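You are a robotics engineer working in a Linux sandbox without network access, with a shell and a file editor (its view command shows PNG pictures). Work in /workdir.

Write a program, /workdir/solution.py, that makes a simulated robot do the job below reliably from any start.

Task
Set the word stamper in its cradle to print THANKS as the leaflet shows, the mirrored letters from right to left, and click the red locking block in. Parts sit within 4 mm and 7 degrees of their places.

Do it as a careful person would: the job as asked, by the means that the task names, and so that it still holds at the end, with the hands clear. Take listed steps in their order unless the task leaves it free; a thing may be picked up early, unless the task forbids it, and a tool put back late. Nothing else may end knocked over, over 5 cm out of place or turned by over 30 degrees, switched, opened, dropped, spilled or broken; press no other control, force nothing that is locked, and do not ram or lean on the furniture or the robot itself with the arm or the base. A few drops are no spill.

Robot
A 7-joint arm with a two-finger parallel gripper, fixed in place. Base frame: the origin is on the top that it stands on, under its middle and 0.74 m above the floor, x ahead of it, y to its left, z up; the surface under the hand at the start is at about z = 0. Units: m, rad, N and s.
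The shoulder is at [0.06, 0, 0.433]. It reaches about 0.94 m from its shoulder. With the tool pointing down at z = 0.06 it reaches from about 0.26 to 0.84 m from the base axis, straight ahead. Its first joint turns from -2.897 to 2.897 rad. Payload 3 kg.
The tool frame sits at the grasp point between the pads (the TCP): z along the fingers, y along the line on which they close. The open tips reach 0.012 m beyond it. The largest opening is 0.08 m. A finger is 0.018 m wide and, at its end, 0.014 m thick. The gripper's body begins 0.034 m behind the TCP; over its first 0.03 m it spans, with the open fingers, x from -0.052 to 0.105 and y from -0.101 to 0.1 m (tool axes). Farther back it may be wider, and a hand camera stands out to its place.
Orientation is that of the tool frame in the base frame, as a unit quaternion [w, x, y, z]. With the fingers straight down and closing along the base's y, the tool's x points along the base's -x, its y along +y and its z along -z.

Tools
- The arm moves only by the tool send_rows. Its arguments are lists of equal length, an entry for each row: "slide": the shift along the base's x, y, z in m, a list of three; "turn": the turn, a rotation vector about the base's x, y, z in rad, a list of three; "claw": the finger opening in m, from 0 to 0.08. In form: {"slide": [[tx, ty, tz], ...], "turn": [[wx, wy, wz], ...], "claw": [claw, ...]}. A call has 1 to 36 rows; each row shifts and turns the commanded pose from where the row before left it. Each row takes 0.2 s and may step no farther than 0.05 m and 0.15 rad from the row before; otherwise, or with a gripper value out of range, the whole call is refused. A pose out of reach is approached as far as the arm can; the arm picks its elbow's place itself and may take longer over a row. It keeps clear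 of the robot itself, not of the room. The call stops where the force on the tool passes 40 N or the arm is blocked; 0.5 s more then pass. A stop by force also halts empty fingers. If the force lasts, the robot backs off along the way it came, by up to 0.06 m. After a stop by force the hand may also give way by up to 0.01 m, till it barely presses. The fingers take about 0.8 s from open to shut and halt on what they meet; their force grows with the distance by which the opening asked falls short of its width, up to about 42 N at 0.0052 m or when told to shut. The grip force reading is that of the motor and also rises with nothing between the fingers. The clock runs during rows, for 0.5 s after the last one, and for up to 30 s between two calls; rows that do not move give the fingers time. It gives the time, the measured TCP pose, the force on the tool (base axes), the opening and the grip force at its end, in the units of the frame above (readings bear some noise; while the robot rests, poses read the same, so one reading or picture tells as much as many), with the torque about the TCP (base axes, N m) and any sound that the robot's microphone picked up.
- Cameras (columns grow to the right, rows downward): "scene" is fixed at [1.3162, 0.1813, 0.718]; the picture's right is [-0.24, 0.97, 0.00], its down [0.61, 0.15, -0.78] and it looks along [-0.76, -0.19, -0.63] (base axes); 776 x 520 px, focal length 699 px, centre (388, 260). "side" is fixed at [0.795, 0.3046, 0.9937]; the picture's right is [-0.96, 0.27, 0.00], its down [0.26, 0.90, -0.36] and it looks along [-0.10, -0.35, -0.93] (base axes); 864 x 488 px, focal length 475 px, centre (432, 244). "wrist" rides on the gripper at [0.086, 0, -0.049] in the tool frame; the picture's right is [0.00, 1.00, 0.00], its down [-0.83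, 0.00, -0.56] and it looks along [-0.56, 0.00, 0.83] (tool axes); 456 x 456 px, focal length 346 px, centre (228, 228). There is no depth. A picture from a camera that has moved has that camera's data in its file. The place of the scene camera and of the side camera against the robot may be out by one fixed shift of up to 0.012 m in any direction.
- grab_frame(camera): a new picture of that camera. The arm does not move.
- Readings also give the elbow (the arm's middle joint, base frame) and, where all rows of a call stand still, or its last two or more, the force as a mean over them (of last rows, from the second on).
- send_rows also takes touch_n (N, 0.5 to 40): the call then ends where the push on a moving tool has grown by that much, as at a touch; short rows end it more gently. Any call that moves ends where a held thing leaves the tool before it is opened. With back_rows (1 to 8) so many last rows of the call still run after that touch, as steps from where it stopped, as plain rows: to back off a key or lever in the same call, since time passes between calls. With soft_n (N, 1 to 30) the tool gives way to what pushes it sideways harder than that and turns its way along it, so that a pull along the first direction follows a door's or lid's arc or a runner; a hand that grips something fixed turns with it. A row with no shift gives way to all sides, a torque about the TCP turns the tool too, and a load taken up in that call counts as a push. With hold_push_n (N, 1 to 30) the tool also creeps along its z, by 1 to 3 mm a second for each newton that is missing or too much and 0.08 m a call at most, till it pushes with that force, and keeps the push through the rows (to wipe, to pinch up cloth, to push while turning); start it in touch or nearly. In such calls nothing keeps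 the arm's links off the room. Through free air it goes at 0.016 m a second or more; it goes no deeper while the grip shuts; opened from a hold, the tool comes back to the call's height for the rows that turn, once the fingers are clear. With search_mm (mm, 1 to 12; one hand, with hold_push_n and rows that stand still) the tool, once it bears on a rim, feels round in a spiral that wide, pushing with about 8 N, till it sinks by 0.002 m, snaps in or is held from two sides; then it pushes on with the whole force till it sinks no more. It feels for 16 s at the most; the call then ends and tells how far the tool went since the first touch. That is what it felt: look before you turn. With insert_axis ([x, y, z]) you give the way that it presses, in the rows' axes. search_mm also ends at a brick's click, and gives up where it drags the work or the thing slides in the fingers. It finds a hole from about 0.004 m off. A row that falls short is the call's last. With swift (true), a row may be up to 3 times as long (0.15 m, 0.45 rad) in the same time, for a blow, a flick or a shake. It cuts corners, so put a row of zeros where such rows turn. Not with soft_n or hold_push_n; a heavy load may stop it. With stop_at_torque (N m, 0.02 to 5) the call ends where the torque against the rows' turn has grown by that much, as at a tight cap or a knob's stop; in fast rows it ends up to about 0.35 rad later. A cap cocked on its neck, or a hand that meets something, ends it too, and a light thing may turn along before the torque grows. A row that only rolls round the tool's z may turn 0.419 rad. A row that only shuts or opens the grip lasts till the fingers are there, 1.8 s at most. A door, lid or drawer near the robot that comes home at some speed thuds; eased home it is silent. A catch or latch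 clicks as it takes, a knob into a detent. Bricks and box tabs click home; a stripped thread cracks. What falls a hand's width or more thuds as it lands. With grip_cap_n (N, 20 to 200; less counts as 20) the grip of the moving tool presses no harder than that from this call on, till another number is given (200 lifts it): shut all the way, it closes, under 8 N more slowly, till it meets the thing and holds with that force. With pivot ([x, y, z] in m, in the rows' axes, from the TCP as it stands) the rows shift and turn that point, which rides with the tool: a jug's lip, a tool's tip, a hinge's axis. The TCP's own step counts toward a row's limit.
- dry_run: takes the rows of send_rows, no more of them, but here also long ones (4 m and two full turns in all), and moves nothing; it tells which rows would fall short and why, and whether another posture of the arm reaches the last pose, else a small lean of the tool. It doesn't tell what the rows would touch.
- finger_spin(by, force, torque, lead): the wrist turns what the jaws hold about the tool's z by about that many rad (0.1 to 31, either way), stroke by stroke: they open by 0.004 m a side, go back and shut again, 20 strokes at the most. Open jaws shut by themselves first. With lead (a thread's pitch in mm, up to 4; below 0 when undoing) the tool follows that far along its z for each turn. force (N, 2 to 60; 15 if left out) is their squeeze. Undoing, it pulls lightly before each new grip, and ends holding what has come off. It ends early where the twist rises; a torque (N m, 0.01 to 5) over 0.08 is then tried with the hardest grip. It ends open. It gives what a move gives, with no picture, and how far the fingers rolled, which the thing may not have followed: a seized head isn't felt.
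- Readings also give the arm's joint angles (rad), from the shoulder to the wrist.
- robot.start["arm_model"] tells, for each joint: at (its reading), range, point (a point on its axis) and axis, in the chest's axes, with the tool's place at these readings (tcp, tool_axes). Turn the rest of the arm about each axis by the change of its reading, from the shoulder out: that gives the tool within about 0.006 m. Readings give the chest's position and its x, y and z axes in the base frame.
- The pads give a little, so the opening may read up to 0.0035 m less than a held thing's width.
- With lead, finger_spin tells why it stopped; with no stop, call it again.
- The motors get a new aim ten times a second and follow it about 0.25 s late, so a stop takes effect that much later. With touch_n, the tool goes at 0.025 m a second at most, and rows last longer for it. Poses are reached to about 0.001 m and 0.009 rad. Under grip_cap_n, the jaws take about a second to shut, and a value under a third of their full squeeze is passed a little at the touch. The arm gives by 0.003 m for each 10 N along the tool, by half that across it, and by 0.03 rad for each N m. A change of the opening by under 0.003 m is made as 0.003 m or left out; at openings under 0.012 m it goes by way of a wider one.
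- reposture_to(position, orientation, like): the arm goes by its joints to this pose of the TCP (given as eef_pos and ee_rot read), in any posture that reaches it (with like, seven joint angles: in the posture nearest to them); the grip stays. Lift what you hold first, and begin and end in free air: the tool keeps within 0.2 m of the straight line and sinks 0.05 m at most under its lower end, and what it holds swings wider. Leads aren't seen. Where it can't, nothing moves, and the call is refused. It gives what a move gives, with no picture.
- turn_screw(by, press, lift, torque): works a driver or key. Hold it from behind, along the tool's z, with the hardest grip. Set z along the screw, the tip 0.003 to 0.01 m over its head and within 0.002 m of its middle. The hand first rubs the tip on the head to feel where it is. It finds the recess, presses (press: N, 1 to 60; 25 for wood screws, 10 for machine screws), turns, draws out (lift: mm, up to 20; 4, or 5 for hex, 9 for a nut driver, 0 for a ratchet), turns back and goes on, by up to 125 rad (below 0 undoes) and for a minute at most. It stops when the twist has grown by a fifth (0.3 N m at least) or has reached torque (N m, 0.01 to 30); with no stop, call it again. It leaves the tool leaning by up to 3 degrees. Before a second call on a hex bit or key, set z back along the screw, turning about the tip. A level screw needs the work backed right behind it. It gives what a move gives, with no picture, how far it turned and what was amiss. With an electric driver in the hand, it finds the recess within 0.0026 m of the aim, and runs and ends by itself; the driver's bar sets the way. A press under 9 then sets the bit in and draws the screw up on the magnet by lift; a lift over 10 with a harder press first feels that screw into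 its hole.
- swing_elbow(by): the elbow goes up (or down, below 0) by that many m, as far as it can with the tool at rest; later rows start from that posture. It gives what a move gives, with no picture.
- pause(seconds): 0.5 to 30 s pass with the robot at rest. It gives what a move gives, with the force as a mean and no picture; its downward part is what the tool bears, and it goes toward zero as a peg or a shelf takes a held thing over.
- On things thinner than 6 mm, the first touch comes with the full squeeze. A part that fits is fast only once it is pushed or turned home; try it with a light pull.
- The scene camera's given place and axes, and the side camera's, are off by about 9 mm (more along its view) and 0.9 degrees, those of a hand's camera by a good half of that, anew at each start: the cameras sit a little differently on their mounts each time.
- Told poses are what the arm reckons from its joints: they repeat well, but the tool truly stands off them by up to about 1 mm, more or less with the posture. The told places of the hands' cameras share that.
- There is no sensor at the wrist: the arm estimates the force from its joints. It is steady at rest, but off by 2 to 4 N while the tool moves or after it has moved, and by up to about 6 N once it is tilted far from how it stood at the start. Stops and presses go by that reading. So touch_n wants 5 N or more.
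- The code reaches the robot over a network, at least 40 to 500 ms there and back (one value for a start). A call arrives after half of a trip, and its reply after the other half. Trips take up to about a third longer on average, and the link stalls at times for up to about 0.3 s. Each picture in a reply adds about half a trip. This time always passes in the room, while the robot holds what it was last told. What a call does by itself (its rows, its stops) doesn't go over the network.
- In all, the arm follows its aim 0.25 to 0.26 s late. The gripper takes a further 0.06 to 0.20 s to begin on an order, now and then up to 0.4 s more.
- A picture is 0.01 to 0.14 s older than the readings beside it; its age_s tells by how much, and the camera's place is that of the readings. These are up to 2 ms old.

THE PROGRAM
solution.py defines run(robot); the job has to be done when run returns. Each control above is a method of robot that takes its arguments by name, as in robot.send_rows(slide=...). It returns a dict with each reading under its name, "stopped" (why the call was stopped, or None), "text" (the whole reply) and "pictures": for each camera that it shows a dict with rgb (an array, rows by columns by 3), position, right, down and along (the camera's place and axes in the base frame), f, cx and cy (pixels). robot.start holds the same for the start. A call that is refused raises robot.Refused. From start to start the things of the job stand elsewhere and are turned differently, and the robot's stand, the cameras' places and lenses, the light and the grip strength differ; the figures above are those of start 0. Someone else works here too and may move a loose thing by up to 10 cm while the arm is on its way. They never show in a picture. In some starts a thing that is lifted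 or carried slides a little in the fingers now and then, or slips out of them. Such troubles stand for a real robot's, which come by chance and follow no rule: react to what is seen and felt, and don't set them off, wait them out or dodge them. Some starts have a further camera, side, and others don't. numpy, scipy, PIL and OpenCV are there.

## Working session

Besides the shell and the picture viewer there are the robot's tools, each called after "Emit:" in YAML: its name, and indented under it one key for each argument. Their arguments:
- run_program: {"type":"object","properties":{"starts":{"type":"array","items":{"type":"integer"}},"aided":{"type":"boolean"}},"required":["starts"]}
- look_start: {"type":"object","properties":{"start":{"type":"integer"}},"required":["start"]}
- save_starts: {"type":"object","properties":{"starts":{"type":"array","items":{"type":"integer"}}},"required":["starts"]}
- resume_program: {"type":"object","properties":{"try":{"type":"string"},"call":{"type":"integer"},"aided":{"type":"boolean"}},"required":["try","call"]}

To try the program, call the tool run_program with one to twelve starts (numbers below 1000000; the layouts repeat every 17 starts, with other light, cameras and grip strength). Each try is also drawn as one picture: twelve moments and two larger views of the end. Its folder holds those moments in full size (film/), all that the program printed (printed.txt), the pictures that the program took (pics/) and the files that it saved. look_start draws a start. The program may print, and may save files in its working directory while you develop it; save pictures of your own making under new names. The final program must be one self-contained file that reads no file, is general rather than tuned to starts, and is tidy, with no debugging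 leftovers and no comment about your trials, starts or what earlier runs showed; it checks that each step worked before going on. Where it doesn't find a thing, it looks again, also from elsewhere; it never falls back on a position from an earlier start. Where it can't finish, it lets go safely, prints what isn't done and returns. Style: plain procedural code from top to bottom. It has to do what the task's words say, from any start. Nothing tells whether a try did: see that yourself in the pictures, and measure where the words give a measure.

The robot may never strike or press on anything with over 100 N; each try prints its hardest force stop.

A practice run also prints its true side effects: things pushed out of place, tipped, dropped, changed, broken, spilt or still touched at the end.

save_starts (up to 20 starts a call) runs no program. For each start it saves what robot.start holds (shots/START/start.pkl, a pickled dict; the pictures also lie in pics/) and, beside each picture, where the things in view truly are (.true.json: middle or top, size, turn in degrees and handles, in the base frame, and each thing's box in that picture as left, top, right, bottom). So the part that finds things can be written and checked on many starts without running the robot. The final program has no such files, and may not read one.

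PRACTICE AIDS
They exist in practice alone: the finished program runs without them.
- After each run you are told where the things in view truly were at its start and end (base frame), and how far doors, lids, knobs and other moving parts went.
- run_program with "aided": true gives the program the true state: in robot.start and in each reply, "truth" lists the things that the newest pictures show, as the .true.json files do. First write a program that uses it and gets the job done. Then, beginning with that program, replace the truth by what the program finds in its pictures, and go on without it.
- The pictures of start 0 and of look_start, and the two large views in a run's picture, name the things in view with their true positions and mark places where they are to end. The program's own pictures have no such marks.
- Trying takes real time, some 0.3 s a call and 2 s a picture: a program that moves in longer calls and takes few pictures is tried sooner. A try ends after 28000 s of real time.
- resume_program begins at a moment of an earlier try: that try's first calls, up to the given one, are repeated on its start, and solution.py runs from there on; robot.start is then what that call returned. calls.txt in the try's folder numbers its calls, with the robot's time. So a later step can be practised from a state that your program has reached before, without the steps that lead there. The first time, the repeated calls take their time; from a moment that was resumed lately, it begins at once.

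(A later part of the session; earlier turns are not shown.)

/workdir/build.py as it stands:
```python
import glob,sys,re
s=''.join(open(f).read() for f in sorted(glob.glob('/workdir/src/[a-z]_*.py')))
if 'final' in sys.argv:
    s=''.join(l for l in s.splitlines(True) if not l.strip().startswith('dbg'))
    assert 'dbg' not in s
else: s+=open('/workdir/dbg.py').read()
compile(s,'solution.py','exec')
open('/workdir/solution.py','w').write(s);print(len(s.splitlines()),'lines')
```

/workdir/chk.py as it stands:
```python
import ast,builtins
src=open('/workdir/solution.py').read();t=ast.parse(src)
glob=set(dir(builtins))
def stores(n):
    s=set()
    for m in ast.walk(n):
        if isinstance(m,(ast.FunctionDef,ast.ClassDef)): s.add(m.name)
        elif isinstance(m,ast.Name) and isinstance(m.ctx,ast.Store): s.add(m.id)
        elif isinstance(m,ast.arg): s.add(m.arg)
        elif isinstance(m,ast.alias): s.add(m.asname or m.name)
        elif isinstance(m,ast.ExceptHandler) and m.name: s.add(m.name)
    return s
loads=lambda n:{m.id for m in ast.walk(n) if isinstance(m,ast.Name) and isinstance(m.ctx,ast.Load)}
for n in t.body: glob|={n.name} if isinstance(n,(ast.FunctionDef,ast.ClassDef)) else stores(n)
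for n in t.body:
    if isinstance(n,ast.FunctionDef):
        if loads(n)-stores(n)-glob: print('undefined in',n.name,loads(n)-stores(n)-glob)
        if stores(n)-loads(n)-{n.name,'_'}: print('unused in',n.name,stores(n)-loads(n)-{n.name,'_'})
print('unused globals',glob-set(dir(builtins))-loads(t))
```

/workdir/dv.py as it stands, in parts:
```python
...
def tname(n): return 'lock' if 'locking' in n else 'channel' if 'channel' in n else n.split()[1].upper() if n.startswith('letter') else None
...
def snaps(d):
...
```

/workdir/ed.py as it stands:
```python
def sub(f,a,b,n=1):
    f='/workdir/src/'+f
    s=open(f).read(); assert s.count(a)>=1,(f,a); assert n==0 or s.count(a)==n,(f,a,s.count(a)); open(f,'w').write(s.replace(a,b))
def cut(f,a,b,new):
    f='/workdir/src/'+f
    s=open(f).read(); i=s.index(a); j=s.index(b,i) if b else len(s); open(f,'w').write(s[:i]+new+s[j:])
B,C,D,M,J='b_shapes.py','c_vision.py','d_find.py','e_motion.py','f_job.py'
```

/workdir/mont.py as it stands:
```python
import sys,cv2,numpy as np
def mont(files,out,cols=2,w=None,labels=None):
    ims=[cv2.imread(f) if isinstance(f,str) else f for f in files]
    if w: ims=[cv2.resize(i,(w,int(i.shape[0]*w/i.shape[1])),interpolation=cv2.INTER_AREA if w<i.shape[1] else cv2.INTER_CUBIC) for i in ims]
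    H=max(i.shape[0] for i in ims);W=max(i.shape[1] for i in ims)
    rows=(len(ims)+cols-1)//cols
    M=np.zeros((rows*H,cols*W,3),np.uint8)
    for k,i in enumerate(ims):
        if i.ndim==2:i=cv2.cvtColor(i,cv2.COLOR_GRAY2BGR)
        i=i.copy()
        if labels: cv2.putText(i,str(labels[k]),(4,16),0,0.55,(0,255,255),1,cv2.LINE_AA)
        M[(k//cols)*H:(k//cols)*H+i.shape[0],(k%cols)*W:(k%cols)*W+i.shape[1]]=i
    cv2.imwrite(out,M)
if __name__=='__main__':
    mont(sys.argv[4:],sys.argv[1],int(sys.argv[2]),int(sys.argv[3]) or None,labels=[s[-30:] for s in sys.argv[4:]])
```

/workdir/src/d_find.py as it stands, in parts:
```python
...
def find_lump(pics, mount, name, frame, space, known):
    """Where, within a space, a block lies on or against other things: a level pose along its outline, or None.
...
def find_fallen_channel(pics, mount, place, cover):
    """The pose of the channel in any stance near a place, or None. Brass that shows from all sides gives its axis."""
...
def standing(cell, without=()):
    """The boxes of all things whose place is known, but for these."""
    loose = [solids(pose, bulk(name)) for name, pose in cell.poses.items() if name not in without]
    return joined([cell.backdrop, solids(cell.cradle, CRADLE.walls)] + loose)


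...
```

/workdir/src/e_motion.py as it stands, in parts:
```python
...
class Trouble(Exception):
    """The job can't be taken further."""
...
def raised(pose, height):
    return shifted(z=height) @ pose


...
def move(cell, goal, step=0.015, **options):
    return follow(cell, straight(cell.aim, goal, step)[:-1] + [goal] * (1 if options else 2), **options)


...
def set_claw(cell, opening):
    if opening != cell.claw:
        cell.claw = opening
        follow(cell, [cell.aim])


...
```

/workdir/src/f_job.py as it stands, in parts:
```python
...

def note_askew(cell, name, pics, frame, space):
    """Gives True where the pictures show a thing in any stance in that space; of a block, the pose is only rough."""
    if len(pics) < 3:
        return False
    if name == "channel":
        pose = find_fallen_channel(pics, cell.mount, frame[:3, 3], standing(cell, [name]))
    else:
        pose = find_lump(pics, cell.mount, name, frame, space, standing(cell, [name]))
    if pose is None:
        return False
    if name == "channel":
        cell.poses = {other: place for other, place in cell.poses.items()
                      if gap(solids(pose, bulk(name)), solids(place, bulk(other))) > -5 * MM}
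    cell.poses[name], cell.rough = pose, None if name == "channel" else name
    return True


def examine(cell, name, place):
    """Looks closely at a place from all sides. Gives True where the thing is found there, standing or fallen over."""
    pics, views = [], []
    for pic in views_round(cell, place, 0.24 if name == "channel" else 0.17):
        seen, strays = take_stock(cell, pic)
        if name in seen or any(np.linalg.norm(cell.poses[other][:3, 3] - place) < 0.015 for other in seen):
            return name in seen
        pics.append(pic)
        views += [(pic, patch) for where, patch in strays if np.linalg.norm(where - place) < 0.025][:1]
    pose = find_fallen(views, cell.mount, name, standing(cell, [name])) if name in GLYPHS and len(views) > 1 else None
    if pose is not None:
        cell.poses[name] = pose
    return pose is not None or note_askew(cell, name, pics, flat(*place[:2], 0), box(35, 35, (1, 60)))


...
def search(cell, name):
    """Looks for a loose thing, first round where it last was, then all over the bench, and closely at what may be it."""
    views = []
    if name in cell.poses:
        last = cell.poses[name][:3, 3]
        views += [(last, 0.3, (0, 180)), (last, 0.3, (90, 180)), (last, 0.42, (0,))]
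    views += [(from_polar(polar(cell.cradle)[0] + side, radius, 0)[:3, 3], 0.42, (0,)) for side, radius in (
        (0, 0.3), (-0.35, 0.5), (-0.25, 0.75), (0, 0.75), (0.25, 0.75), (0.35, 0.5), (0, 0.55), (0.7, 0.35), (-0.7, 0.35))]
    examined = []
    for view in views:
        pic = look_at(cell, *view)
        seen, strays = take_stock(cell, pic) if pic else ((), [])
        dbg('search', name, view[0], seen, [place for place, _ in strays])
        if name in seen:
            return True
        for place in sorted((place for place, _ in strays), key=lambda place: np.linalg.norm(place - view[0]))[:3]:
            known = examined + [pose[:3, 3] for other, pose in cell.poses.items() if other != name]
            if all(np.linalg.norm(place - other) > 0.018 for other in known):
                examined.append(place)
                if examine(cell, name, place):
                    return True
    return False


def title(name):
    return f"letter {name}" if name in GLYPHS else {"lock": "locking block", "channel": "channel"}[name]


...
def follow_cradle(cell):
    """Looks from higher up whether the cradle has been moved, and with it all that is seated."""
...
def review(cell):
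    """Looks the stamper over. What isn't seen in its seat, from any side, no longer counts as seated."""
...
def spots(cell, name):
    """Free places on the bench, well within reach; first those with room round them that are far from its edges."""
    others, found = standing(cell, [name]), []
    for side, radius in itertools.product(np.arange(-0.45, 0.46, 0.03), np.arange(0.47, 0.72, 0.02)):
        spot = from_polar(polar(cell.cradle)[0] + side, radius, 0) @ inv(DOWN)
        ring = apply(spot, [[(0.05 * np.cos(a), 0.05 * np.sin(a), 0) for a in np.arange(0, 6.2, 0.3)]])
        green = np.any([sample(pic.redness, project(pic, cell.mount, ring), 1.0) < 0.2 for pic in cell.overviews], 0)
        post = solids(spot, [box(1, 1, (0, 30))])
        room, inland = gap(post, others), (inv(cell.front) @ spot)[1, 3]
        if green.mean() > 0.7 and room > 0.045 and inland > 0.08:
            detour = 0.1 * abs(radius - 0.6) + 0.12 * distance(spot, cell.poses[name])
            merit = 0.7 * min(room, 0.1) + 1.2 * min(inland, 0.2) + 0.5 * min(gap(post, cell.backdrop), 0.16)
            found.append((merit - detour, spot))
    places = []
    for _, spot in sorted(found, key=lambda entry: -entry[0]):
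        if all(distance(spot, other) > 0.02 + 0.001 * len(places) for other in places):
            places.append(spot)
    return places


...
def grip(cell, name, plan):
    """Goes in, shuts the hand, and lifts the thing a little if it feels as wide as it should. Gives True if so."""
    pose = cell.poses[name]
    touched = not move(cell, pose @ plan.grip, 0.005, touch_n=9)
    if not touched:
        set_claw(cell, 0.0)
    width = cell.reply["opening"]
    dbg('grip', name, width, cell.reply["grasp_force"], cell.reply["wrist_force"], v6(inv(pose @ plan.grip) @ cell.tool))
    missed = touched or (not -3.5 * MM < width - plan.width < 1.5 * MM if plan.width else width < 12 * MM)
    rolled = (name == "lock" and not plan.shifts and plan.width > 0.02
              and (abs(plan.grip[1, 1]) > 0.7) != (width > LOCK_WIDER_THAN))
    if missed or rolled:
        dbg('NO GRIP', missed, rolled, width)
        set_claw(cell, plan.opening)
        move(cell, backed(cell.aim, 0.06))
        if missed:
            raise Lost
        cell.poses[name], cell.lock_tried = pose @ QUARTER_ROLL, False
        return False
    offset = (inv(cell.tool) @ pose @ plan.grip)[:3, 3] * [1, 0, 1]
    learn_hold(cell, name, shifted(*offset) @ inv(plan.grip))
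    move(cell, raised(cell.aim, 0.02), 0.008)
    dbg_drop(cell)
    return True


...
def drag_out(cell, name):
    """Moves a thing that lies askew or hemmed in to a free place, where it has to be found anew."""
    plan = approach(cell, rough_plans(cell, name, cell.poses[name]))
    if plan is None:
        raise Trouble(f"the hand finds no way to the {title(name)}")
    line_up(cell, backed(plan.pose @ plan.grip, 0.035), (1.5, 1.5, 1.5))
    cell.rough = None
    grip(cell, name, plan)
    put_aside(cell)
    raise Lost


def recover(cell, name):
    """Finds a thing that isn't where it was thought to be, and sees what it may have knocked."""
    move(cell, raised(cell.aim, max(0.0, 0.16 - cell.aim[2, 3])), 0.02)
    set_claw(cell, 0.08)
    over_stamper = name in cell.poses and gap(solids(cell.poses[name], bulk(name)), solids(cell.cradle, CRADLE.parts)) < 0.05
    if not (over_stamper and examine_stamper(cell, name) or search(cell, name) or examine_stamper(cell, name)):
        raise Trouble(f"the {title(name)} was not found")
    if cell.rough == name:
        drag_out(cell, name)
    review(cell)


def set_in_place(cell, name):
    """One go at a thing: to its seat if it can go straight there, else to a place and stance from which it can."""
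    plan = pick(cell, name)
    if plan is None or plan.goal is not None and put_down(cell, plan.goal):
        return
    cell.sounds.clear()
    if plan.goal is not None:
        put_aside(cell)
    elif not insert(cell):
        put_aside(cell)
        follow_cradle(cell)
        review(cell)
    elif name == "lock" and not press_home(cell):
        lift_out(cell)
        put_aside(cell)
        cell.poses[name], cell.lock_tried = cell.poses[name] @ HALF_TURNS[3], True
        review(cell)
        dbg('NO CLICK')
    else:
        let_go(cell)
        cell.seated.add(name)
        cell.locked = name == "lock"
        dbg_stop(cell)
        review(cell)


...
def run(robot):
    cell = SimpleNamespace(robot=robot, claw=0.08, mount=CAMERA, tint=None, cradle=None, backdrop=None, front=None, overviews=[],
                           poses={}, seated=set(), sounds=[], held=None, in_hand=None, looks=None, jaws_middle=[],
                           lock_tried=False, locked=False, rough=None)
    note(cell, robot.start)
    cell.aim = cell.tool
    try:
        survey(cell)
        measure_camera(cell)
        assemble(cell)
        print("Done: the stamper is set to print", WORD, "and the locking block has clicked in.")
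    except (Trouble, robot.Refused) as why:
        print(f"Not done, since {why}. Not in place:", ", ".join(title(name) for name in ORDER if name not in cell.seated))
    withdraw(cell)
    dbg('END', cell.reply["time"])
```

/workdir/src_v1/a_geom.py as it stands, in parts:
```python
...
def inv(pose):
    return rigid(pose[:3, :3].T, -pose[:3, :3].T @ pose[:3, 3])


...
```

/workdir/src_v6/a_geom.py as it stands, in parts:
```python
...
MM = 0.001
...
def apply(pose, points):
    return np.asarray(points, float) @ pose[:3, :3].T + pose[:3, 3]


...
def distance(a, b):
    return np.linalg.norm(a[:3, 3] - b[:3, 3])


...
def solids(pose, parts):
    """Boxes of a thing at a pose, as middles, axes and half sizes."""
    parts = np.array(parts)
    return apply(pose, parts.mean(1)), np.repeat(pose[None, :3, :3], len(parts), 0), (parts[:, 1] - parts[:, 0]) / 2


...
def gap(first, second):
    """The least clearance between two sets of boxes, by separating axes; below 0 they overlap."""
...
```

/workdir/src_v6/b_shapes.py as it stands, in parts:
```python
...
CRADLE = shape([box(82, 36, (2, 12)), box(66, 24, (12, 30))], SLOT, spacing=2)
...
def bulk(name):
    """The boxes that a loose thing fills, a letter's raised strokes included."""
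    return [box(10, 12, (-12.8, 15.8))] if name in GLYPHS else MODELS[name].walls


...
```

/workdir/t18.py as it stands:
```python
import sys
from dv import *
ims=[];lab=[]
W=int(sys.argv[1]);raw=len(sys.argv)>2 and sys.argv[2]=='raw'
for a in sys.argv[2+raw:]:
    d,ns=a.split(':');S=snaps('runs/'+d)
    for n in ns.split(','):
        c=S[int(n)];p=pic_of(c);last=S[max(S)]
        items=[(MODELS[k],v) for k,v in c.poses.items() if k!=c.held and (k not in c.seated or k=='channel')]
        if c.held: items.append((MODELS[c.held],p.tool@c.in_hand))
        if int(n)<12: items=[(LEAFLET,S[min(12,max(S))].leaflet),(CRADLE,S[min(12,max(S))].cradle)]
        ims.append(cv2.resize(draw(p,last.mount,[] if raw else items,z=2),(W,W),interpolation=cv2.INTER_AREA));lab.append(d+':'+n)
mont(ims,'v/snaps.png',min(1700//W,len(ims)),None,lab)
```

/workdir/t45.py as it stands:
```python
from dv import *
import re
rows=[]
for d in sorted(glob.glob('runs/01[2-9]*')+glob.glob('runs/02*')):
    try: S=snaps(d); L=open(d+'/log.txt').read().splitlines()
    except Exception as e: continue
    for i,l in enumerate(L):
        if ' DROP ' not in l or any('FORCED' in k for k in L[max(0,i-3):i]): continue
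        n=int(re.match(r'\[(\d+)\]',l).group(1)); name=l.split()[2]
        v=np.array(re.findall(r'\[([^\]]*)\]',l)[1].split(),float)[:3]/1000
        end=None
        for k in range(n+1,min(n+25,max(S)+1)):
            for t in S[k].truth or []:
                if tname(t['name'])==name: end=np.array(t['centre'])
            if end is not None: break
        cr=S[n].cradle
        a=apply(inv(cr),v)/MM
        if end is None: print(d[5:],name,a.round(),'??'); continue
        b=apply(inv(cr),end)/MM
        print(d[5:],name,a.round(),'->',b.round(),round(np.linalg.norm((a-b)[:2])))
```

```bash
cd /workdir; N=45 ./lg.sh runs/024_start4 runs/024_start9 runs/024_start13 runs/024_start11 | cut -c1-1200; sed -i "s/glob.glob('runs\/01\[2-9\]\*')+glob.glob('runs\/02\*')/glob.glob(sys.argv[1])/" t45.py; python t45.py 'runs/024*'
```

```text
== runs/024_start4
 ch! T! <F> <DROP> T~ T! T! H! <F> <DROP> H^ H^ <DROP> H~ H~ H! <F> <DROP> H^ H~ H! <DROP> H^ H~ H~ H! A! <F> <DROP> A~ A~ A! N~ N! <F> <DROP> N~ N~ N! <F> <DROP> N^ N^ N^ N^ N^ N^ N^ N^ N^ N^ N^ N^ N~ N~ N~ N! K! <F> <DROP> K^ K~ K~ K! S! <F> <DROP> S^ S~ S! <F> <DROP> S^ S~ S! lo~ lo~ <rolled> lo~ <DROP> lo~ lo~ <DROP>
[11] front [ 0. -300. 0. 0. -0. -0.]
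[25] perched T 0.19 [ 72.5 -27.5 21. ] 5
[44] home False [ 0.7 -0.3 0.2 0.1 0.3 0.2] [1.3, 0.9, 1.7]
[47] track H 0.53 [ 0.2 -0. 0. 0. -0. 0.7]
[53] perched H 0.28 [55. 5. 68.5] 5
[62] perched H 0.71 [17.5 27.5 8.5] 5
[62] NO GRIP True False 0.0
[62] LOST H
[70] perched H 1.0 [-5. 10. 16.] 5
[76] perched H 0.27 [55. 0. 71.] 5
[99] perched H 1.0 [60. 0. 88.5] 5
[101] LOST H
[109] track H 0.46 [ 2.3 0.2 0. 0. -0. -1.2]
[115] perched H 0.67 [ 72.5 -55. 16. ] 5
[117] LOST H
[134] track H 0.49 [ 1.7 0.2 0. 0. -0. -0.6]
[146] perched A 0.31 [47.5 0. 83.5] 5
[179] perched N 0.44 [30. 2.5 81. ] 5
[196] track N 0.54 [ 1.5 0.1 0. -0. -0. -0.7]
[196] track N 0.48 [-0. -0. 0. 0. 0. -0.5]
[202] perched N 0.42 [30. 2.5 81. ] 5
[211] perched N 0.69 [22.5 27.5 8.5] 5
[211] NO GRIP True False 0.0
[211] LOST N
[220] perched N 0.72 [25. 27.5 8.5] 5
[220] NO GRIP True False 0.0
[220] LOST N
[229] perched N 0.74 [27.5 27.5 8.5] 5
[229] NO GRIP True False 0.0
[229] LOST N
[238] perched N 0.71 [25. 27.5 8.5] 5
[238] NO GRIP True False 0.0
[238] LOST N
[247] perched N 0.68 [27.5 27.5 8.5] 5
[247] NO GRIP True False 0.0
[247] LOST N
[256] perched N 0.71 [22.5 27.5 8.5] 5
[256] NO GRIP True False 0.0
[256] LOST N
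[265] perched N 0.91 [27.5 27.5 8.5] 5
[265] NO GRIP True False 0.0
[265] LOST N
[274] perched N 0.7 [22.5 27.5 8.5] 5
[274] NO GRIP True False 0.0
[274] LOST N
== runs/024_start9
 ch! T~ T! <F> <DROP> T^ T~ T~ T! T! <F> <DROP> T~ T~ T! T! H! <F> <DROP> H~ H~ H! <F> <DROP> H^ H! A! <F> <DROP> A^
[10] front [ 0. -290. -0. 0. 0. -0.]
[28] perched T 1.0 [37.5 0. 61. ] 5
[30] LOST T
[35] perched T 0.16 [-67.5 27.5 21. ] 5
[59] perched T 0.17 [-67.5 27.5 21. ] 5
[89] perched H 0.31 [55. -5. 71.] 5
[112] perched H 1.0 [57.5 5. 83.5] 5
[114] LOST H
[130] perched A 0.33 [45. 0. 83.5] 5
[138] perched A 1.0 [-12.5 22.5 8.5] 5
[138] NO GRIP True False 0.0
[138] LOST A
[154] perched A 0.34 [47.5 0. 83.5] 5
[154] END 1218.5
== runs/024_start13
 ch! T! T! <F> <DROP> T^ T~ T~ T! T! H! <F> <DROP> H~ H~ H! <DROP> H! A! <F> <DROP> A~ A! A! <F> <DROP> A^ A~ A~ A! N! <F> <DROP> N~ N~ N! K! <F> <DROP> K^ K^ K^ K^ K^ K^ K! S~ S! <F> <DROP> S~ S~ S! <F> <DROP> S^ S~ S~ S! <DROP> S! S~ S! lo~ lo! <F> <DROP> lo^ lo~ lo~ lo! <F> <DROP> lo^ lo! <noclick> lo~ lo~ lo! <snap>
[11] front [ 0. -290. -0. -0. -0. -0.]
[30] perched T 1.0 [37.5 0. 61. ] 5
[32] LOST T
[37] perched T 0.15 [ 75. -27.5 18.5] 5
[67] perched H 0.25 [55. 5. 71.] 5
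[90] perched H 0.26 [55. -5. 71.] 5
[106] perched A 0.33 [37.5 5. 71. ] 5
[126] perched A 1.0 [ 7.5 -2.5 61. ] 5
[128] LOST A
[133] perched A 0.33 [37.5 5. 71. ] 5
[162] perched N 0.36 [32.5 0. 83.5] 5
[193] perched K 0.62 [12.5 -2.5 83.5] 5
[193] NO GRIP True False 0.0
[193] LOST K
[198] perched K 0.63 [12.5 -2.5 83.5] 5
[198] NO GRIP True False 0.0
[198] LOST K
[203] perched K 0.62 [12.5 -2.5 83.5] 5
[203] NO GRIP True False 0.0
[203] LOST K
[208] perched K 0.62 [12.5 -2.5 83.5] 5
[208] NO GRIP True False 0.0
[208] LOST K
[213] perched K 0.62 [12.5 -2.5 83.5] 5
[213] NO GRIP True False 0.0
[213] LOST K
[218] perched K 0.63 [12.5 -2.5 83.5] 5
[218] NO GRIP True False 0.0
[218] LOST K
[223] perched K 0.6 [12.5 -2.5 83.5] 5
[245] perched S 0.37 [17.5 0. 83.5] 5
[270] perched S 1.0 [-55. 0. 63.5] 5
[272] LOST S
[277] perched S 0.37 [22.5 2.5 83.5] 5
[300] perched S 0.37 [ 0. 0. 83.5] 5
[325] perched lock 0.64 [-97.5 45. 11. ] 5
[327] LOST lock
[345] perched lock 0.93 [-60. 0. 63.5] 5
[347] LOST lock
[352] perched lock 0.11 [-75. -2.5 63.5] 5
[375] END 3666.3
== runs/024_start11
 ch! T~ T! H! <F> <DROP> H~ H! A! <F> <DROP> A^ A~ A! N~ N! <F> <DROP> N^ N~ N! K! <F> <DROP> K~ K~ K! K! S~ S! <F> <DROP> S~ S~ S! lo~ lo~ lo! <F> <DROP> lo^ lo! <snap>
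[11] front [ 0. -290. -0. 0. -0. -0.]
[15] seat cradle 0.0 [-0. 0. -0. 0. -0. -0.]
[16] seat cradle 0.0 [-0. 0. -0. 0. -0. -0.]
[26] home False [ 0.3 0.6 -0.7 -0.1 0. 0. ] [-0.3, 0.5, 1.8]
[35] perched H 0.27 [57.5 0. 71. ] 5
[60] perched A 1.0 [17.5 0. 63.5] 5
[62] LOST A
[91] perched N 1.0 [90. 47.5 11. ] 5
[93] LOST N
[118] perched K 0.53 [20. 0. 81.] 5
[153] perched S 0.54 [20. 0. 81.] 5
[190] perched lock 0.92 [-32.5 0. 83.5] 5
[192] LOST lock
[199] home False [-0.6 -0.9 0.6 0. -0. 0.1] [1.2, -1.5, 1.4]
[200] END 1483.5
024_start13 H [-73. -71.  95.] -> [-81. -72.  14.] 8
024_start13 S [-56. -71. 115.] -> [-65. -70.  14.] 9
024_start4 H [-118.  -97.   64.] -> [-113. -155.   10.] 59
024_start4 H [ 26. -60. 115.] -> [ 68. -63.  12.] 43
024_start4 lock [-118.  -97.   65.] -> [-109.  -99.    8.] 9
024_start4 lock [-100.  -88.   64.] -> [-104.  -53.    8.] 36
```

```bash
cd /workdir && cat > t49.py <<'E'
from dv import *
d,name,a,b=sys.argv[1:5]
S=snaps('runs/'+d);last=None
for n in range(int(a),int(b)+1):
    if n not in S: continue
    c=S[n];t=[t for t in c.truth or [] if tname(t['name'])==name]
    s=(str((apply(inv(c.cradle),t[0]['centre'])/MM).round()) if t else '-', str((inv(c.cradle)@c.poses[name])[:3,3].round(3)*1000) if name in c.poses else '?')
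    if s!=last: print(n,c.time,'true',s[0],'believed',s[1])
    last=s
E
python t49.py 024_start9 A 123 145; python t49.py 024_start4 N 197 235; python t49.py 024_start4 H 48 72;  python t49.py 024_start13 K 186 232; grep "^\[12[3-9]\]\|^\[13[0-9]\]" runs/024_start9/log.txt | grep -v "elbow\|->\|line" | tr -s ' ' | cut -c1-200;  python t18.py 420 024_start4:203,206,208,211 024_start9:126,131,135,138 024_start13:189,190,191,193
```

```text
123 None true [-120.   44.   14.] believed [-121.   45.   13.]
124 None true [-120.   44.   14.] believed [-120.   44.   13.]
125 None true [-120.   45.   14.] believed [-120.   44.   13.]
126 None true [ 224. -327. -727.] believed [35. -9. 13.]
139 None true [ 224. -327. -727.] believed [ -29. -322.   14.]
197 None true [-98. -94.  14.] believed [-98. -96.  13.]
198 None true [-167. -171.   10.] believed [-7.  7. 13.]
212 None true [-167. -171.   10.] believed [ 113. -324.    9.]
221 None true [-167. -171.   10.] believed [ 115. -325.    9.]
230 None true [-167. -171.   10.] believed [ 126. -324.    9.]
48 None true [154.  77.  14.] believed [154.  74.  12.]
49 None true [-149. -156.   16.] believed [57. -5. 13.]
63 None true [-149. -156.   16.] believed [  92. -324.    9.]
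71 None true [-148. -155.   17.] believed [-149. -157.   17.]
72 None true [-113. -155.   10.] believed [-118.  -97.   13.]
186 None true [207. -39.  14.] believed [208. -38.  13.]
188 None true [208. -39.  14.] believed [208. -38.  13.]
189 None true [ -38. -275.   15.] believed [ 1. -5. 13.]
194 None true [ -38. -275.   15.] believed [15. -2. 79.]
227 None true [ -38. -275.   15.] believed [ -38. -274.   13.]
229 None true [ -38. -275.   15.] believed [ -38. -273.   13.]
230 None true [ -38. -274.   15.] believed [ -38. -273.   13.]
231 None true [-26.   1.  99.] believed [ -38. -273.   13.]
232 None true [-26.   0.  76.] believed [ -38. -273.   13.]
[124] track A 0.84 [ 0.6 0.1 0. -0. 0. -0. ]
[124] track A 0.85 [-0.4 -0. 0. -0. -0. 0.2]
[124] grip A 0.0234 29.9 [0.9, 0.4, 0.1] [-0.5 0.1 -0.4 -0. -0. -0.2]
[125] learn A [np.float64(0.69), np.float64(0.69)] [0.256]
[125] FORCED A [ 15.1 -8.8 44.6 0. 0. -16.3]
[125] sound heard: thud
[125] DROP A [667.8 64.3 156.3 178. -24.8 0.2] 1012.8 0.0 
[125] LOST A
[130] perched A 0.33 [45. 0. 83.5] 5
[131] search A [0.666 0.065 0.013] {'S', 'K'} [array([0.874, 0.016, 0.013])]
[132] search A [0.666 0.065 0.013] {'S'} []
[133] search A [0.666 0.065 0.013] {'E', 'S', 'Y', 'lock', 'K'} [array([0.742, 0.354, 0.013])]
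[138] perched A 1.0 [-12.5 22.5 8.5] 5
[138] plan A perched [ 0.51 0.77 0.02 0. -0. 1.06] 0.052 False
[138] grip A 0.0 23.7 [2.5, 0.3, -0.1] [ 0.6 0.1 0. 0.2 0.3 -0. ]
[138] NO GRIP True False 0.0
[138] LOST A
[139] search A [0.73 0.377 0.013] set() []
```

View /workdir/v/snaps.png

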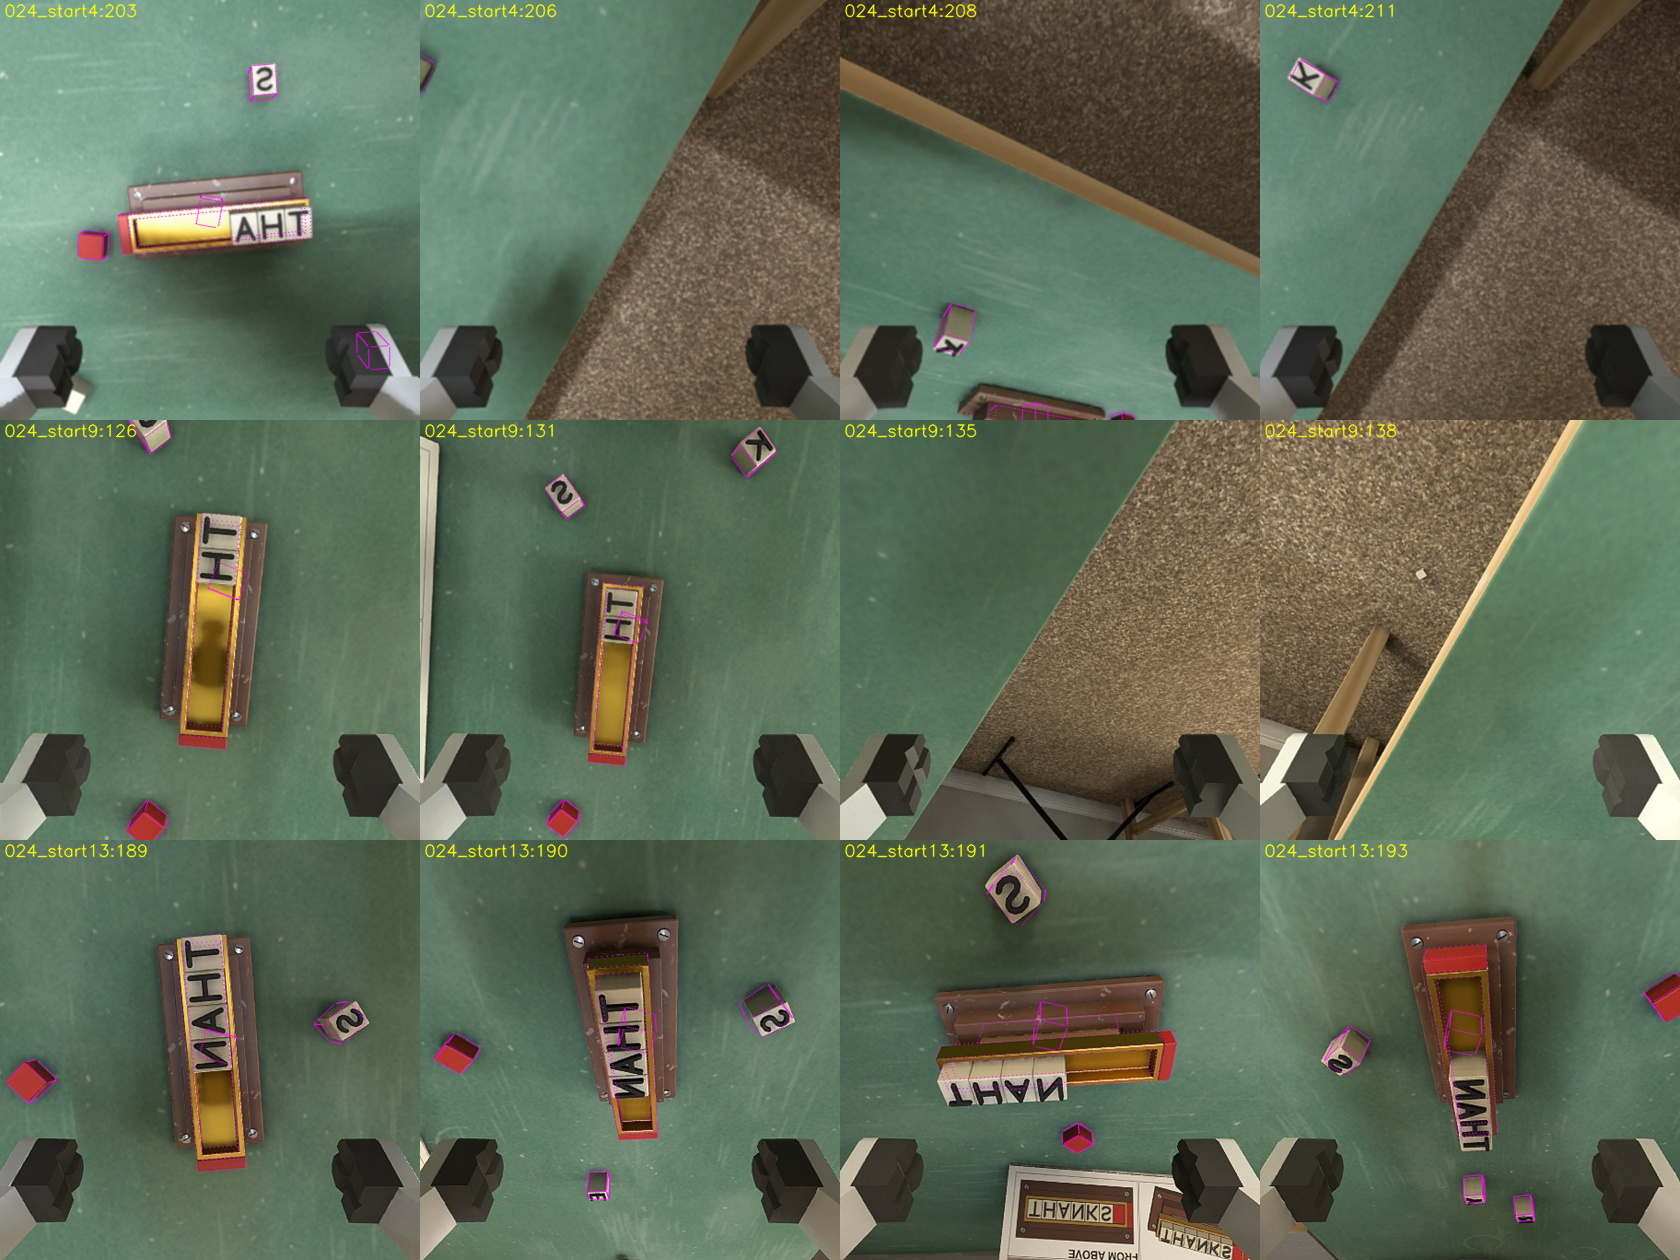

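```bash
cd /workdir && cat > e7.py <<'E'
from ed import *
cut(J,'def note_askew(','def examine(','''def inland(cell, point):
    """How far a point is from the bench's front edge; below 0 it is beyond it."""
    return apply(inv(cell.front), point)[1]


def note_askew(cell, name, pics, frame, space):
    """Gives True where the pictures show a thing in any stance in that space; of a block, the pose is only rough."""
    if len(pics) < 3:
        return False
    if name == "channel":
        pose = find_fallen_channel(pics, cell.mount, frame[:3, 3], standing(cell, [name]))
    else:
        pose = find_lump(pics, cell.mount, name, frame, space, standing(cell, [name]))
    if pose is None or inland(cell, pose[:3, 3]) < -5 * MM:
        return False
    if name == "channel":
        cell.poses = {other: place for other, place in cell.poses.items()
                      if gap(solids(pose, bulk(name)), solids(place, bulk(other))) > -5 * MM}
    elif sum(distance(pose, place) < 15 * MM for place in cell.vain_grips) > cell.patience:
        return False
    cell.poses[name], cell.rough = pose, None if name == "channel" else name
    return True


''')
sub(J,'''        room, inland = gap(post, others), (inv(cell.front) @ spot)[1, 3]
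        if green.mean() > 0.7 and room > 0.045 and inland > 0.08:''','''        room, margin = gap(post, others), inland(cell, spot[:3, 3])
        if green.mean() > 0.7 and room > 0.045 and margin > 0.08:''')
sub(J,'min(inland, 0.2)','min(margin, 0.2)')
sub(J,'''            if all(np.linalg.norm(place - other) > 0.018 for other in known):''','''            if inland(cell, place) > -5 * MM and all(np.linalg.norm(place - other) > 0.018 for other in known):''')
sub(J,'''    cell.rough = None
    grip(cell, name, plan)
''','''    cell.rough = None
    cell.vain_grips.append(plan.pose)
    grip(cell, name, plan)
''')
sub(J,'''    offset = (inv(cell.tool) @ pose @ plan.grip)[:3, 3] * [1, 0, 1]
''','''    cell.vain_grips.clear()
    offset = (inv(cell.tool) @ pose @ plan.grip)[:3, 3] * [1, 0, 1]
''')
cut(J,'def recover(','def set_in_place','''def recover(cell, name):
    """Finds a thing that isn't where it was thought to be, and sees what it may have knocked.

    The first round passes over places at which the hand has gripped in vain; the second gives them another chance.
    """
    move(cell, raised(cell.aim, max(0.0, 0.16 - cell.aim[2, 3])), 0.02)
    set_claw(cell, 0.08)
    over_stamper = name in cell.poses and gap(solids(cell.poses[name], bulk(name)), solids(cell.cradle, CRADLE.parts)) < 0.05
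    for patience in (0, 2):
        cell.patience = patience
        if any(look(cell, name) for look in ((examine_stamper, search) if over_stamper else (search, examine_stamper))):
            break
        follow_cradle(cell)
    else:
        raise Trouble(f"the {title(name)} was not found")
    if cell.rough == name:
        drag_out(cell, name)
    review(cell)


''')
sub(J,'lock_tried=False, locked=False, rough=None)','lock_tried=False, locked=False, rough=None, vain_grips=[], patience=0)')
E
python e7.py && sed -i "s/> 450/> 500/" dbg.py && python build.py && python chk.py; grep -n "^\[3[0-9][0-9]\]\|^\[4[0-9][0-9]\]" runs/024_start4/log.txt | grep "LOST\|perched\|rolled\|NO GRIP\|DROP\|fallen" | tr -s ' ' | cut -c1-150 | tail -32
```

```text
1866 lines
unused globals {'time', 'run', '_LOG'}
660:[301] LOST N
675:[310] perched N 0.73 [27.5 27.5 8.5] 5
676:[310] plan N perched [0.54 0.55 0.01 0. 0. 1.03] 0.046 False
679:[310] NO GRIP True False 0.0
680:[310] LOST N
698:[322] fallen N 5 1.39 (array([815.4, 128.2, 10. , 108.8, -31.7, 108.8]), array([ 0.843, -0.538, 0. ]), np.float64(0.7222418988918561))
716:[328] LOST N
723:[333] perched N 0.42 [30. 2.5 81. ] 5
733:[339] fallen N 5 1.63 (array([772. , 54.3, 10. , 72.5, -67.2, 72.4]), array([ 0.075, -0.997, -0. ]), np.float64(0.8805558065365847))
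783:[353] DROP K [675.3 -56.4 157.9 179.6 4.3 0. ] 2926.4 0.0 
784:[353] LOST K
791:[358] perched K 1.0 [-35. -2.5 63.5] 5
792:[358] plan K perched [-0.07 0.62 0.07 0. 0. 0.07] 0.052 False
801:[360] LOST K
809:[366] fallen K 5 1.56 (array([680.1, 64.4, 12. , 71.4, -65.9, -65.9]), array([-0.997, -0.079, 0. ]), np.float64(0.8467951061776271))
868:[384] DROP S [694.3 -42.7 155.1 179.1 -10.8 0. ] 3187.7 0.0 
869:[384] LOST S
876:[389] perched S 0.73 [-12.5 50. 18.5] 5
877:[389] plan S perched [-0.16 0.61 0.02 0. 0. -1.41] 0.052 False
886:[391] LOST S
891:[396] perched S 0.35 [20. 0. 83.5] 5
901:[402] fallen S 5 1.48 (array([ 706.3, 61.2, 12. , 12.6, -121. , -121. ]), array([-0.206, 0.979, -0. ]), np.float64(0.768923804928446))
931:[410] DROP S [670. -43.4 152.4 178.9 -18.9 -0.2] 3434.2 0.0 
932:[410] LOST S
937:[415] perched S 1.0 [-17.5 -2.5 83.5] 5
938:[415] plan S perched [-0.07 0.61 0.09 0. 0. 1.38] 0.052 False
946:[417] LOST S
1004:[435] NO GRIP False True 0.0223
1011:[438] DROP lock [ 767.6 53. 65.1 117.2 -136.3 -0.5] 3688.6 0.0 stopped in row 5: the held thing left the tool; the commande
1012:[438] LOST lock
1038:[447] DROP lock [ 749.4 44.5 63.8 -113.9 104.8 32.7] 3756.5 0.0 stopped in row 19: the held thing left the tool; the command
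1039:[447] LOST lock
```

Emit:
run_program:
  starts: [21,30,26,10]
  aided: true

```text
start 21: the program ran to its end; ended at 2140 s after 1218 calls; force stops 0; side effects: none; picture: runs/025_start21/film.png
truly, at the start (base frame, m): stamper channel middle [0.707, -0.194, 0.022], turned -169.0 degrees; letter t block middle [0.427, 0.023, 0.014], turned 3.0 degrees; letter h block middle [0.498, -0.122, 0.014], turned -71.0 degrees; letter a block middle [0.798, -0.1, 0.014], turned 160.0 degrees; letter n block middle [0.492, -0.21, 0.014], turned 36.0 degrees; letter k block middle [0.528, 0.089, 0.014], turned -114.0 degrees; letter s block middle [0.601, -0.161, 0.014], turned -1.0 degrees; locking block middle [0.772, -0.027, 0.008], turned -11.0 degrees; stamper leaflet middle [0.656, -0.37, 0.133], turned 178.0 degrees; letter r block middle [0.34, -0.095, 0.014], turned -175.0 degrees; letter y block middle [0.4, -0.03, 0.014], turned 5.0 degrees
truly, at the end (base frame, m): stamper channel middle [0.654, -0.045, 0.034], turned -179.0 degrees; letter t block middle [0.591, -0.045, 0.06], turned -179.0 degrees; letter h block middle [0.611, -0.045, 0.06], turned 1.0 degrees; letter a block middle [0.631, -0.045, 0.06], turned -179.0 degrees; letter n block middle [0.651, -0.044, 0.06], turned -179.0 degrees; letter k block middle [0.671, -0.044, 0.06], turned -179.0 degrees; letter s block middle [0.691, -0.044, 0.06], turned -179.0 degrees; locking block middle [0.711, -0.044, 0.058], turned -180.0 degrees; stamper cradle middle [0.65, -0.045, 0.015], turned -180.0 degrees; letter y block middle [0.4, -0.03, 0.014], turned 5.0 degrees; letter e block middle [0.89, -0.105, 0.014], turned 180.0 degrees; letter r block middle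 [0.34, -0.095, 0.014], turned -175.0 degrees; stamper leaflet middle [0.656, -0.37, 0.133], turned 178.0 degrees
Done: the stamper is set to print THANKS and the locking block has clicked in.

start 30: the program ran to its end; ended at 2636 s after 1484 calls; force stops 0; side effects: none; picture: runs/025_start30/film.png
truly, at the start (base frame, m): stamper channel middle [0.876, 0.131, 0.022], turned -39.0 degrees; letter t block middle [0.583, -0.187, 0.014], turned -99.0 degrees; letter h block middle [0.692, 0.079, 0.014], turned 106.0 degrees; letter a block middle [0.788, -0.109, 0.014], turned -69.0 degrees; letter n block middle [0.536, -0.209, 0.014], turned -38.0 degrees; letter k block middle [0.443, -0.007, 0.014], turned 107.0 degrees; letter s block middle [0.635, 0.028, 0.014], turned -11.0 degrees; locking block middle [0.666, -0.194, 0.008], turned -50.0 degrees; letter y block middle [0.4, -0.03, 0.014], turned 5.0 degrees
truly, at the end (base frame, m): stamper channel middle [0.653, -0.045, 0.034], turned -179.0 degrees; letter t block middle [0.59, -0.045, 0.06], turned -179.0 degrees; letter h block middle [0.61, -0.045, 0.06], turned -179.0 degrees; letter a block middle [0.63, -0.045, 0.06], turned -179.0 degrees; letter n block middle [0.65, -0.045, 0.06], turned -179.0 degrees; letter k block middle [0.67, -0.044, 0.06], turned -179.0 degrees; letter s block middle [0.69, -0.044, 0.06], turned -179.0 degrees; locking block middle [0.71, -0.044, 0.058], turned -179.0 degrees; stamper cradle middle [0.65, -0.045, 0.015], turned -180.0 degrees; letter y block middle [0.4, -0.03, 0.014], turned 5.0 degrees; letter e block middle [0.89, -0.105, 0.014], turned 180.0 degrees; stamper leaflet middle [0.766, -0.385, 0.133], turned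 167.0 degrees
Done: the stamper is set to print THANKS and the locking block has clicked in.

start 26: the program ran to its end; ended at 3070 s after 1884 calls; force stops 0; side effects: none; picture: runs/025_start26/film.png
truly, at the start (base frame, m): stamper channel middle [0.798, 0.182, 0.022], turned -176.0 degrees; letter t block middle [0.461, -0.071, 0.014], turned 124.0 degrees; letter h block middle [0.6, 0.158, 0.014], turned 85.0 degrees; letter a block middle [0.821, 0.011, 0.014], turned 46.0 degrees; letter n block middle [0.402, -0.115, 0.014], turned -124.0 degrees; letter k block middle [0.502, 0.155, 0.014], turned 135.0 degrees; letter s block middle [0.555, -0.005, 0.014], turned -49.0 degrees; locking block middle [0.876, 0.015, 0.008], turned -124.0 degrees; letter y block middle [0.45, 0.07, 0.014], turned 5.0 degrees
truly, at the end (base frame, m): stamper channel middle [0.703, 0.055, 0.034], turned -179.0 degrees; letter t block middle [0.64, 0.055, 0.06], turned -179.0 degrees; letter h block middle [0.66, 0.055, 0.06], turned -179.0 degrees; letter a block middle [0.68, 0.055, 0.06], turned -179.0 degrees; letter n block middle [0.7, 0.056, 0.06], turned 1.0 degrees; letter k block middle [0.72, 0.056, 0.06], turned -179.0 degrees; letter s block middle [0.74, 0.056, 0.06], turned 1.0 degrees; locking block middle [0.76, 0.056, 0.058], turned 1.0 degrees; stamper cradle middle [0.7, 0.055, 0.015], turned -180.0 degrees; letter y block middle [0.45, 0.07, 0.014], turned 5.0 degrees; stamper leaflet middle [0.757, -0.231, 0.133], turned 177.0 degrees; letter e block middle [0.94, -0.005, 0.014], turned 180.0 degrees; letter r block middle [0.39, 0.005, 0.014], turned -175.0 degrees
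Done: the stamper is set to print THANKS and the locking block has clicked in.

start 10: the program ran to its end; ended at 2350 s after 1291 calls; force stops 0; side effects: none; picture: runs/025_start10/film.png
truly, at the start (base frame, m): stamper channel middle [0.658, 0.591, 0.022], turned -32.0 degrees; letter t block middle [0.463, 0.121, 0.014], turned -75.0 degrees; letter h block middle [0.395, 0.207, 0.014], turned -99.0 degrees; letter a block middle [0.687, 0.296, 0.014], turned 54.0 degrees; letter n block middle [0.422, 0.038, 0.014], turned 72.0 degrees; letter k block middle [0.304, 0.373, 0.014], turned 115.0 degrees; letter s block middle [0.583, 0.267, 0.014], turned 76.0 degrees; locking block middle [0.724, 0.325, 0.008], turned 120.0 degrees; letter y block middle [0.339, 0.156, 0.014], turned 50.0 degrees; letter r block middle [0.343, 0.067, 0.014], turned -130.0 degrees; stamper cradle middle [0.527, 0.322, 0.015], turned -135.0 degrees; stamper leaflet middle [0.755, 0.121, 0.133], turned -138.0 degrees
truly, at the end (base frame, m): stamper channel middle [0.53, 0.325, 0.034], turned -135.0 degrees; letter t block middle [0.486, 0.279, 0.06], turned -135.0 degrees; letter h block middle [0.5, 0.294, 0.06], turned 45.0 degrees; letter a block middle [0.514, 0.308, 0.06], turned -135.0 degrees; letter n block middle [0.528, 0.322, 0.06], turned -135.0 degrees; letter k block middle [0.542, 0.337, 0.06], turned -135.0 degrees; letter s block middle [0.556, 0.351, 0.06], turned 45.0 degrees; locking block middle [0.57, 0.365, 0.058], turned 46.0 degrees; stamper cradle middle [0.527, 0.322, 0.015], turned -135.0 degrees; letter y block middle [0.339, 0.156, 0.014], turned 50.0 degrees; stamper leaflet middle [0.755, 0.121, 0.133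], turned -138.0 degrees; letter e block middle [0.739, 0.449, 0.014], turned -135.0 degrees; letter r block middle [0.343, 0.067, 0.014], turned -130.0 degrees
Done: the stamper is set to print THANKS and the locking block has clicked in.
```

```bash
cd /workdir; N=12 ./lg.sh runs/025* | grep -v "perched\|LOST" | cut -c1-700; cat > t50.py <<'E'
from dv import *
for d in sorted(glob.glob(sys.argv[1])):
    try: S=snaps(d)
    except Exception: continue
    last={};lastn={}
    for n in sorted(S):
        for t in S[n].truth or []:
            k=t['name']
            if any(w in k for w in ('leaflet','cradle','letter r','letter y','letter e')):
                v=np.r_[np.array(t['centre'])*1000]
                if k in last and np.linalg.norm(v-last[k])>1.8: print(d,k,lastn[k],'->',n,last[k],v)
                last[k]=v;lastn[k]=n
E
python t50.py 'runs/0[12]*'
```

```text
== runs/025_start10
 ch~ ch! T! <F> <DROP> T^ T~ T~ T! H! <F> <DROP> H^ H~ H! <F> <DROP> H^ H! A~ A! <F> <DROP> A^ A~ A~ A! N! <F> <DROP> N~ N! K! S~ S! <F> <DROP> S^ S~ S~ S! lo~ lo~ lo! <F> <DROP> lo~ lo~ <rolled> lo~ lo~ lo! <F> <DROP> lo^ lo! <noclick> lo~ lo~ lo! <snap>
[11] front [ 0. -300. -0. 0. 0. -0.]
== runs/025_start21
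 ch! T! <F> <DROP> T~ T~ T~ T! <F> <DROP> T~ T~ T! H! A! N~ N! K~ K! <F> <DROP> K^ K~ K~ K! K! <F> <DROP> K~ K~ K! S! <F> <DROP> S~ S~ S! <F> <DROP> S^ S! lo~ lo~ lo! <F> <DROP> lo~ lo~ lo! <noclick> lo~ lo~ lo~ lo! <snap>
[11] front [ -0. -290. 0. -0. 0. 0.]
== runs/025_start26
 ch! <DROP> ch~ ch~ ch! <DROP> ch~ ch~ <DROP> ch! T~ T~ T^ T^ T^ <DROP> T~ T~ T! <F> <DROP> T^ T~ T~ <DROP> T~ T~ T! T! H! <F> <DROP> H~ H~ H! <DROP> H! A! <F> <DROP> A^ A~ A~ A! A! N! <F> <DROP> N~ N~ N! <F> <DROP> N~ N! <DROP> N~ N~ N! K! <F> <DROP> K~ K~ <DROP> K~ K~ K! K! S~ S! <F> <DROP> S^ S~ S! lo~ lo~ lo! <F> <DROP> lo^ lo! <F> <DROP> lo~ lo~ lo! <snap>
[10] front [ 0. -290. 0. 0. 0. -0.]
[61] track T 0.0 [ 0. 0. 0. 0. 0. -0.]
== runs/025_start30
 ch! T! <F> <DROP> T^ T~ T~ T! T! H! <F> <DROP> H~ H~ H! <F> <DROP> H^ H~ H! A! <F> <DROP> A^ A~ A~ A! A! N! <F> <DROP> N~ N! <F> <DROP> N~ N~ N! K! <F> <DROP> K^ K~ K~ K! S~ S! <F> <DROP> S^ S~ S! lo~ lo~ lo! lo! <F> <DROP> lo^ lo! <noclick> lo~ lo~ lo! <snap>
[11] front [ 0. -300. -0. 0. -0. -0.]
runs/013_start4 stamper cradle 117 -> 118 [650. -45.  15.] [646. -45.  15.]
runs/013_start9 stamper leaflet 38 -> 39 [ 727. -226.  133.] [ 720. -246.  133.]
runs/013_start9 stamper leaflet 41 -> 42 [ 720. -246.  133.] [ 721. -248.  133.]
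runs/018_start9 letter y block 105 -> 106 [450.  70.  14.] [824. 234.  10.]
runs/021_start12 stamper cradle 83 -> 84 [650. -45.  15.] [648. -45.  15.]
runs/025_start26 stamper leaflet 64 -> 65 [ 727. -226.  133.] [ 757. -231.  133.]
```

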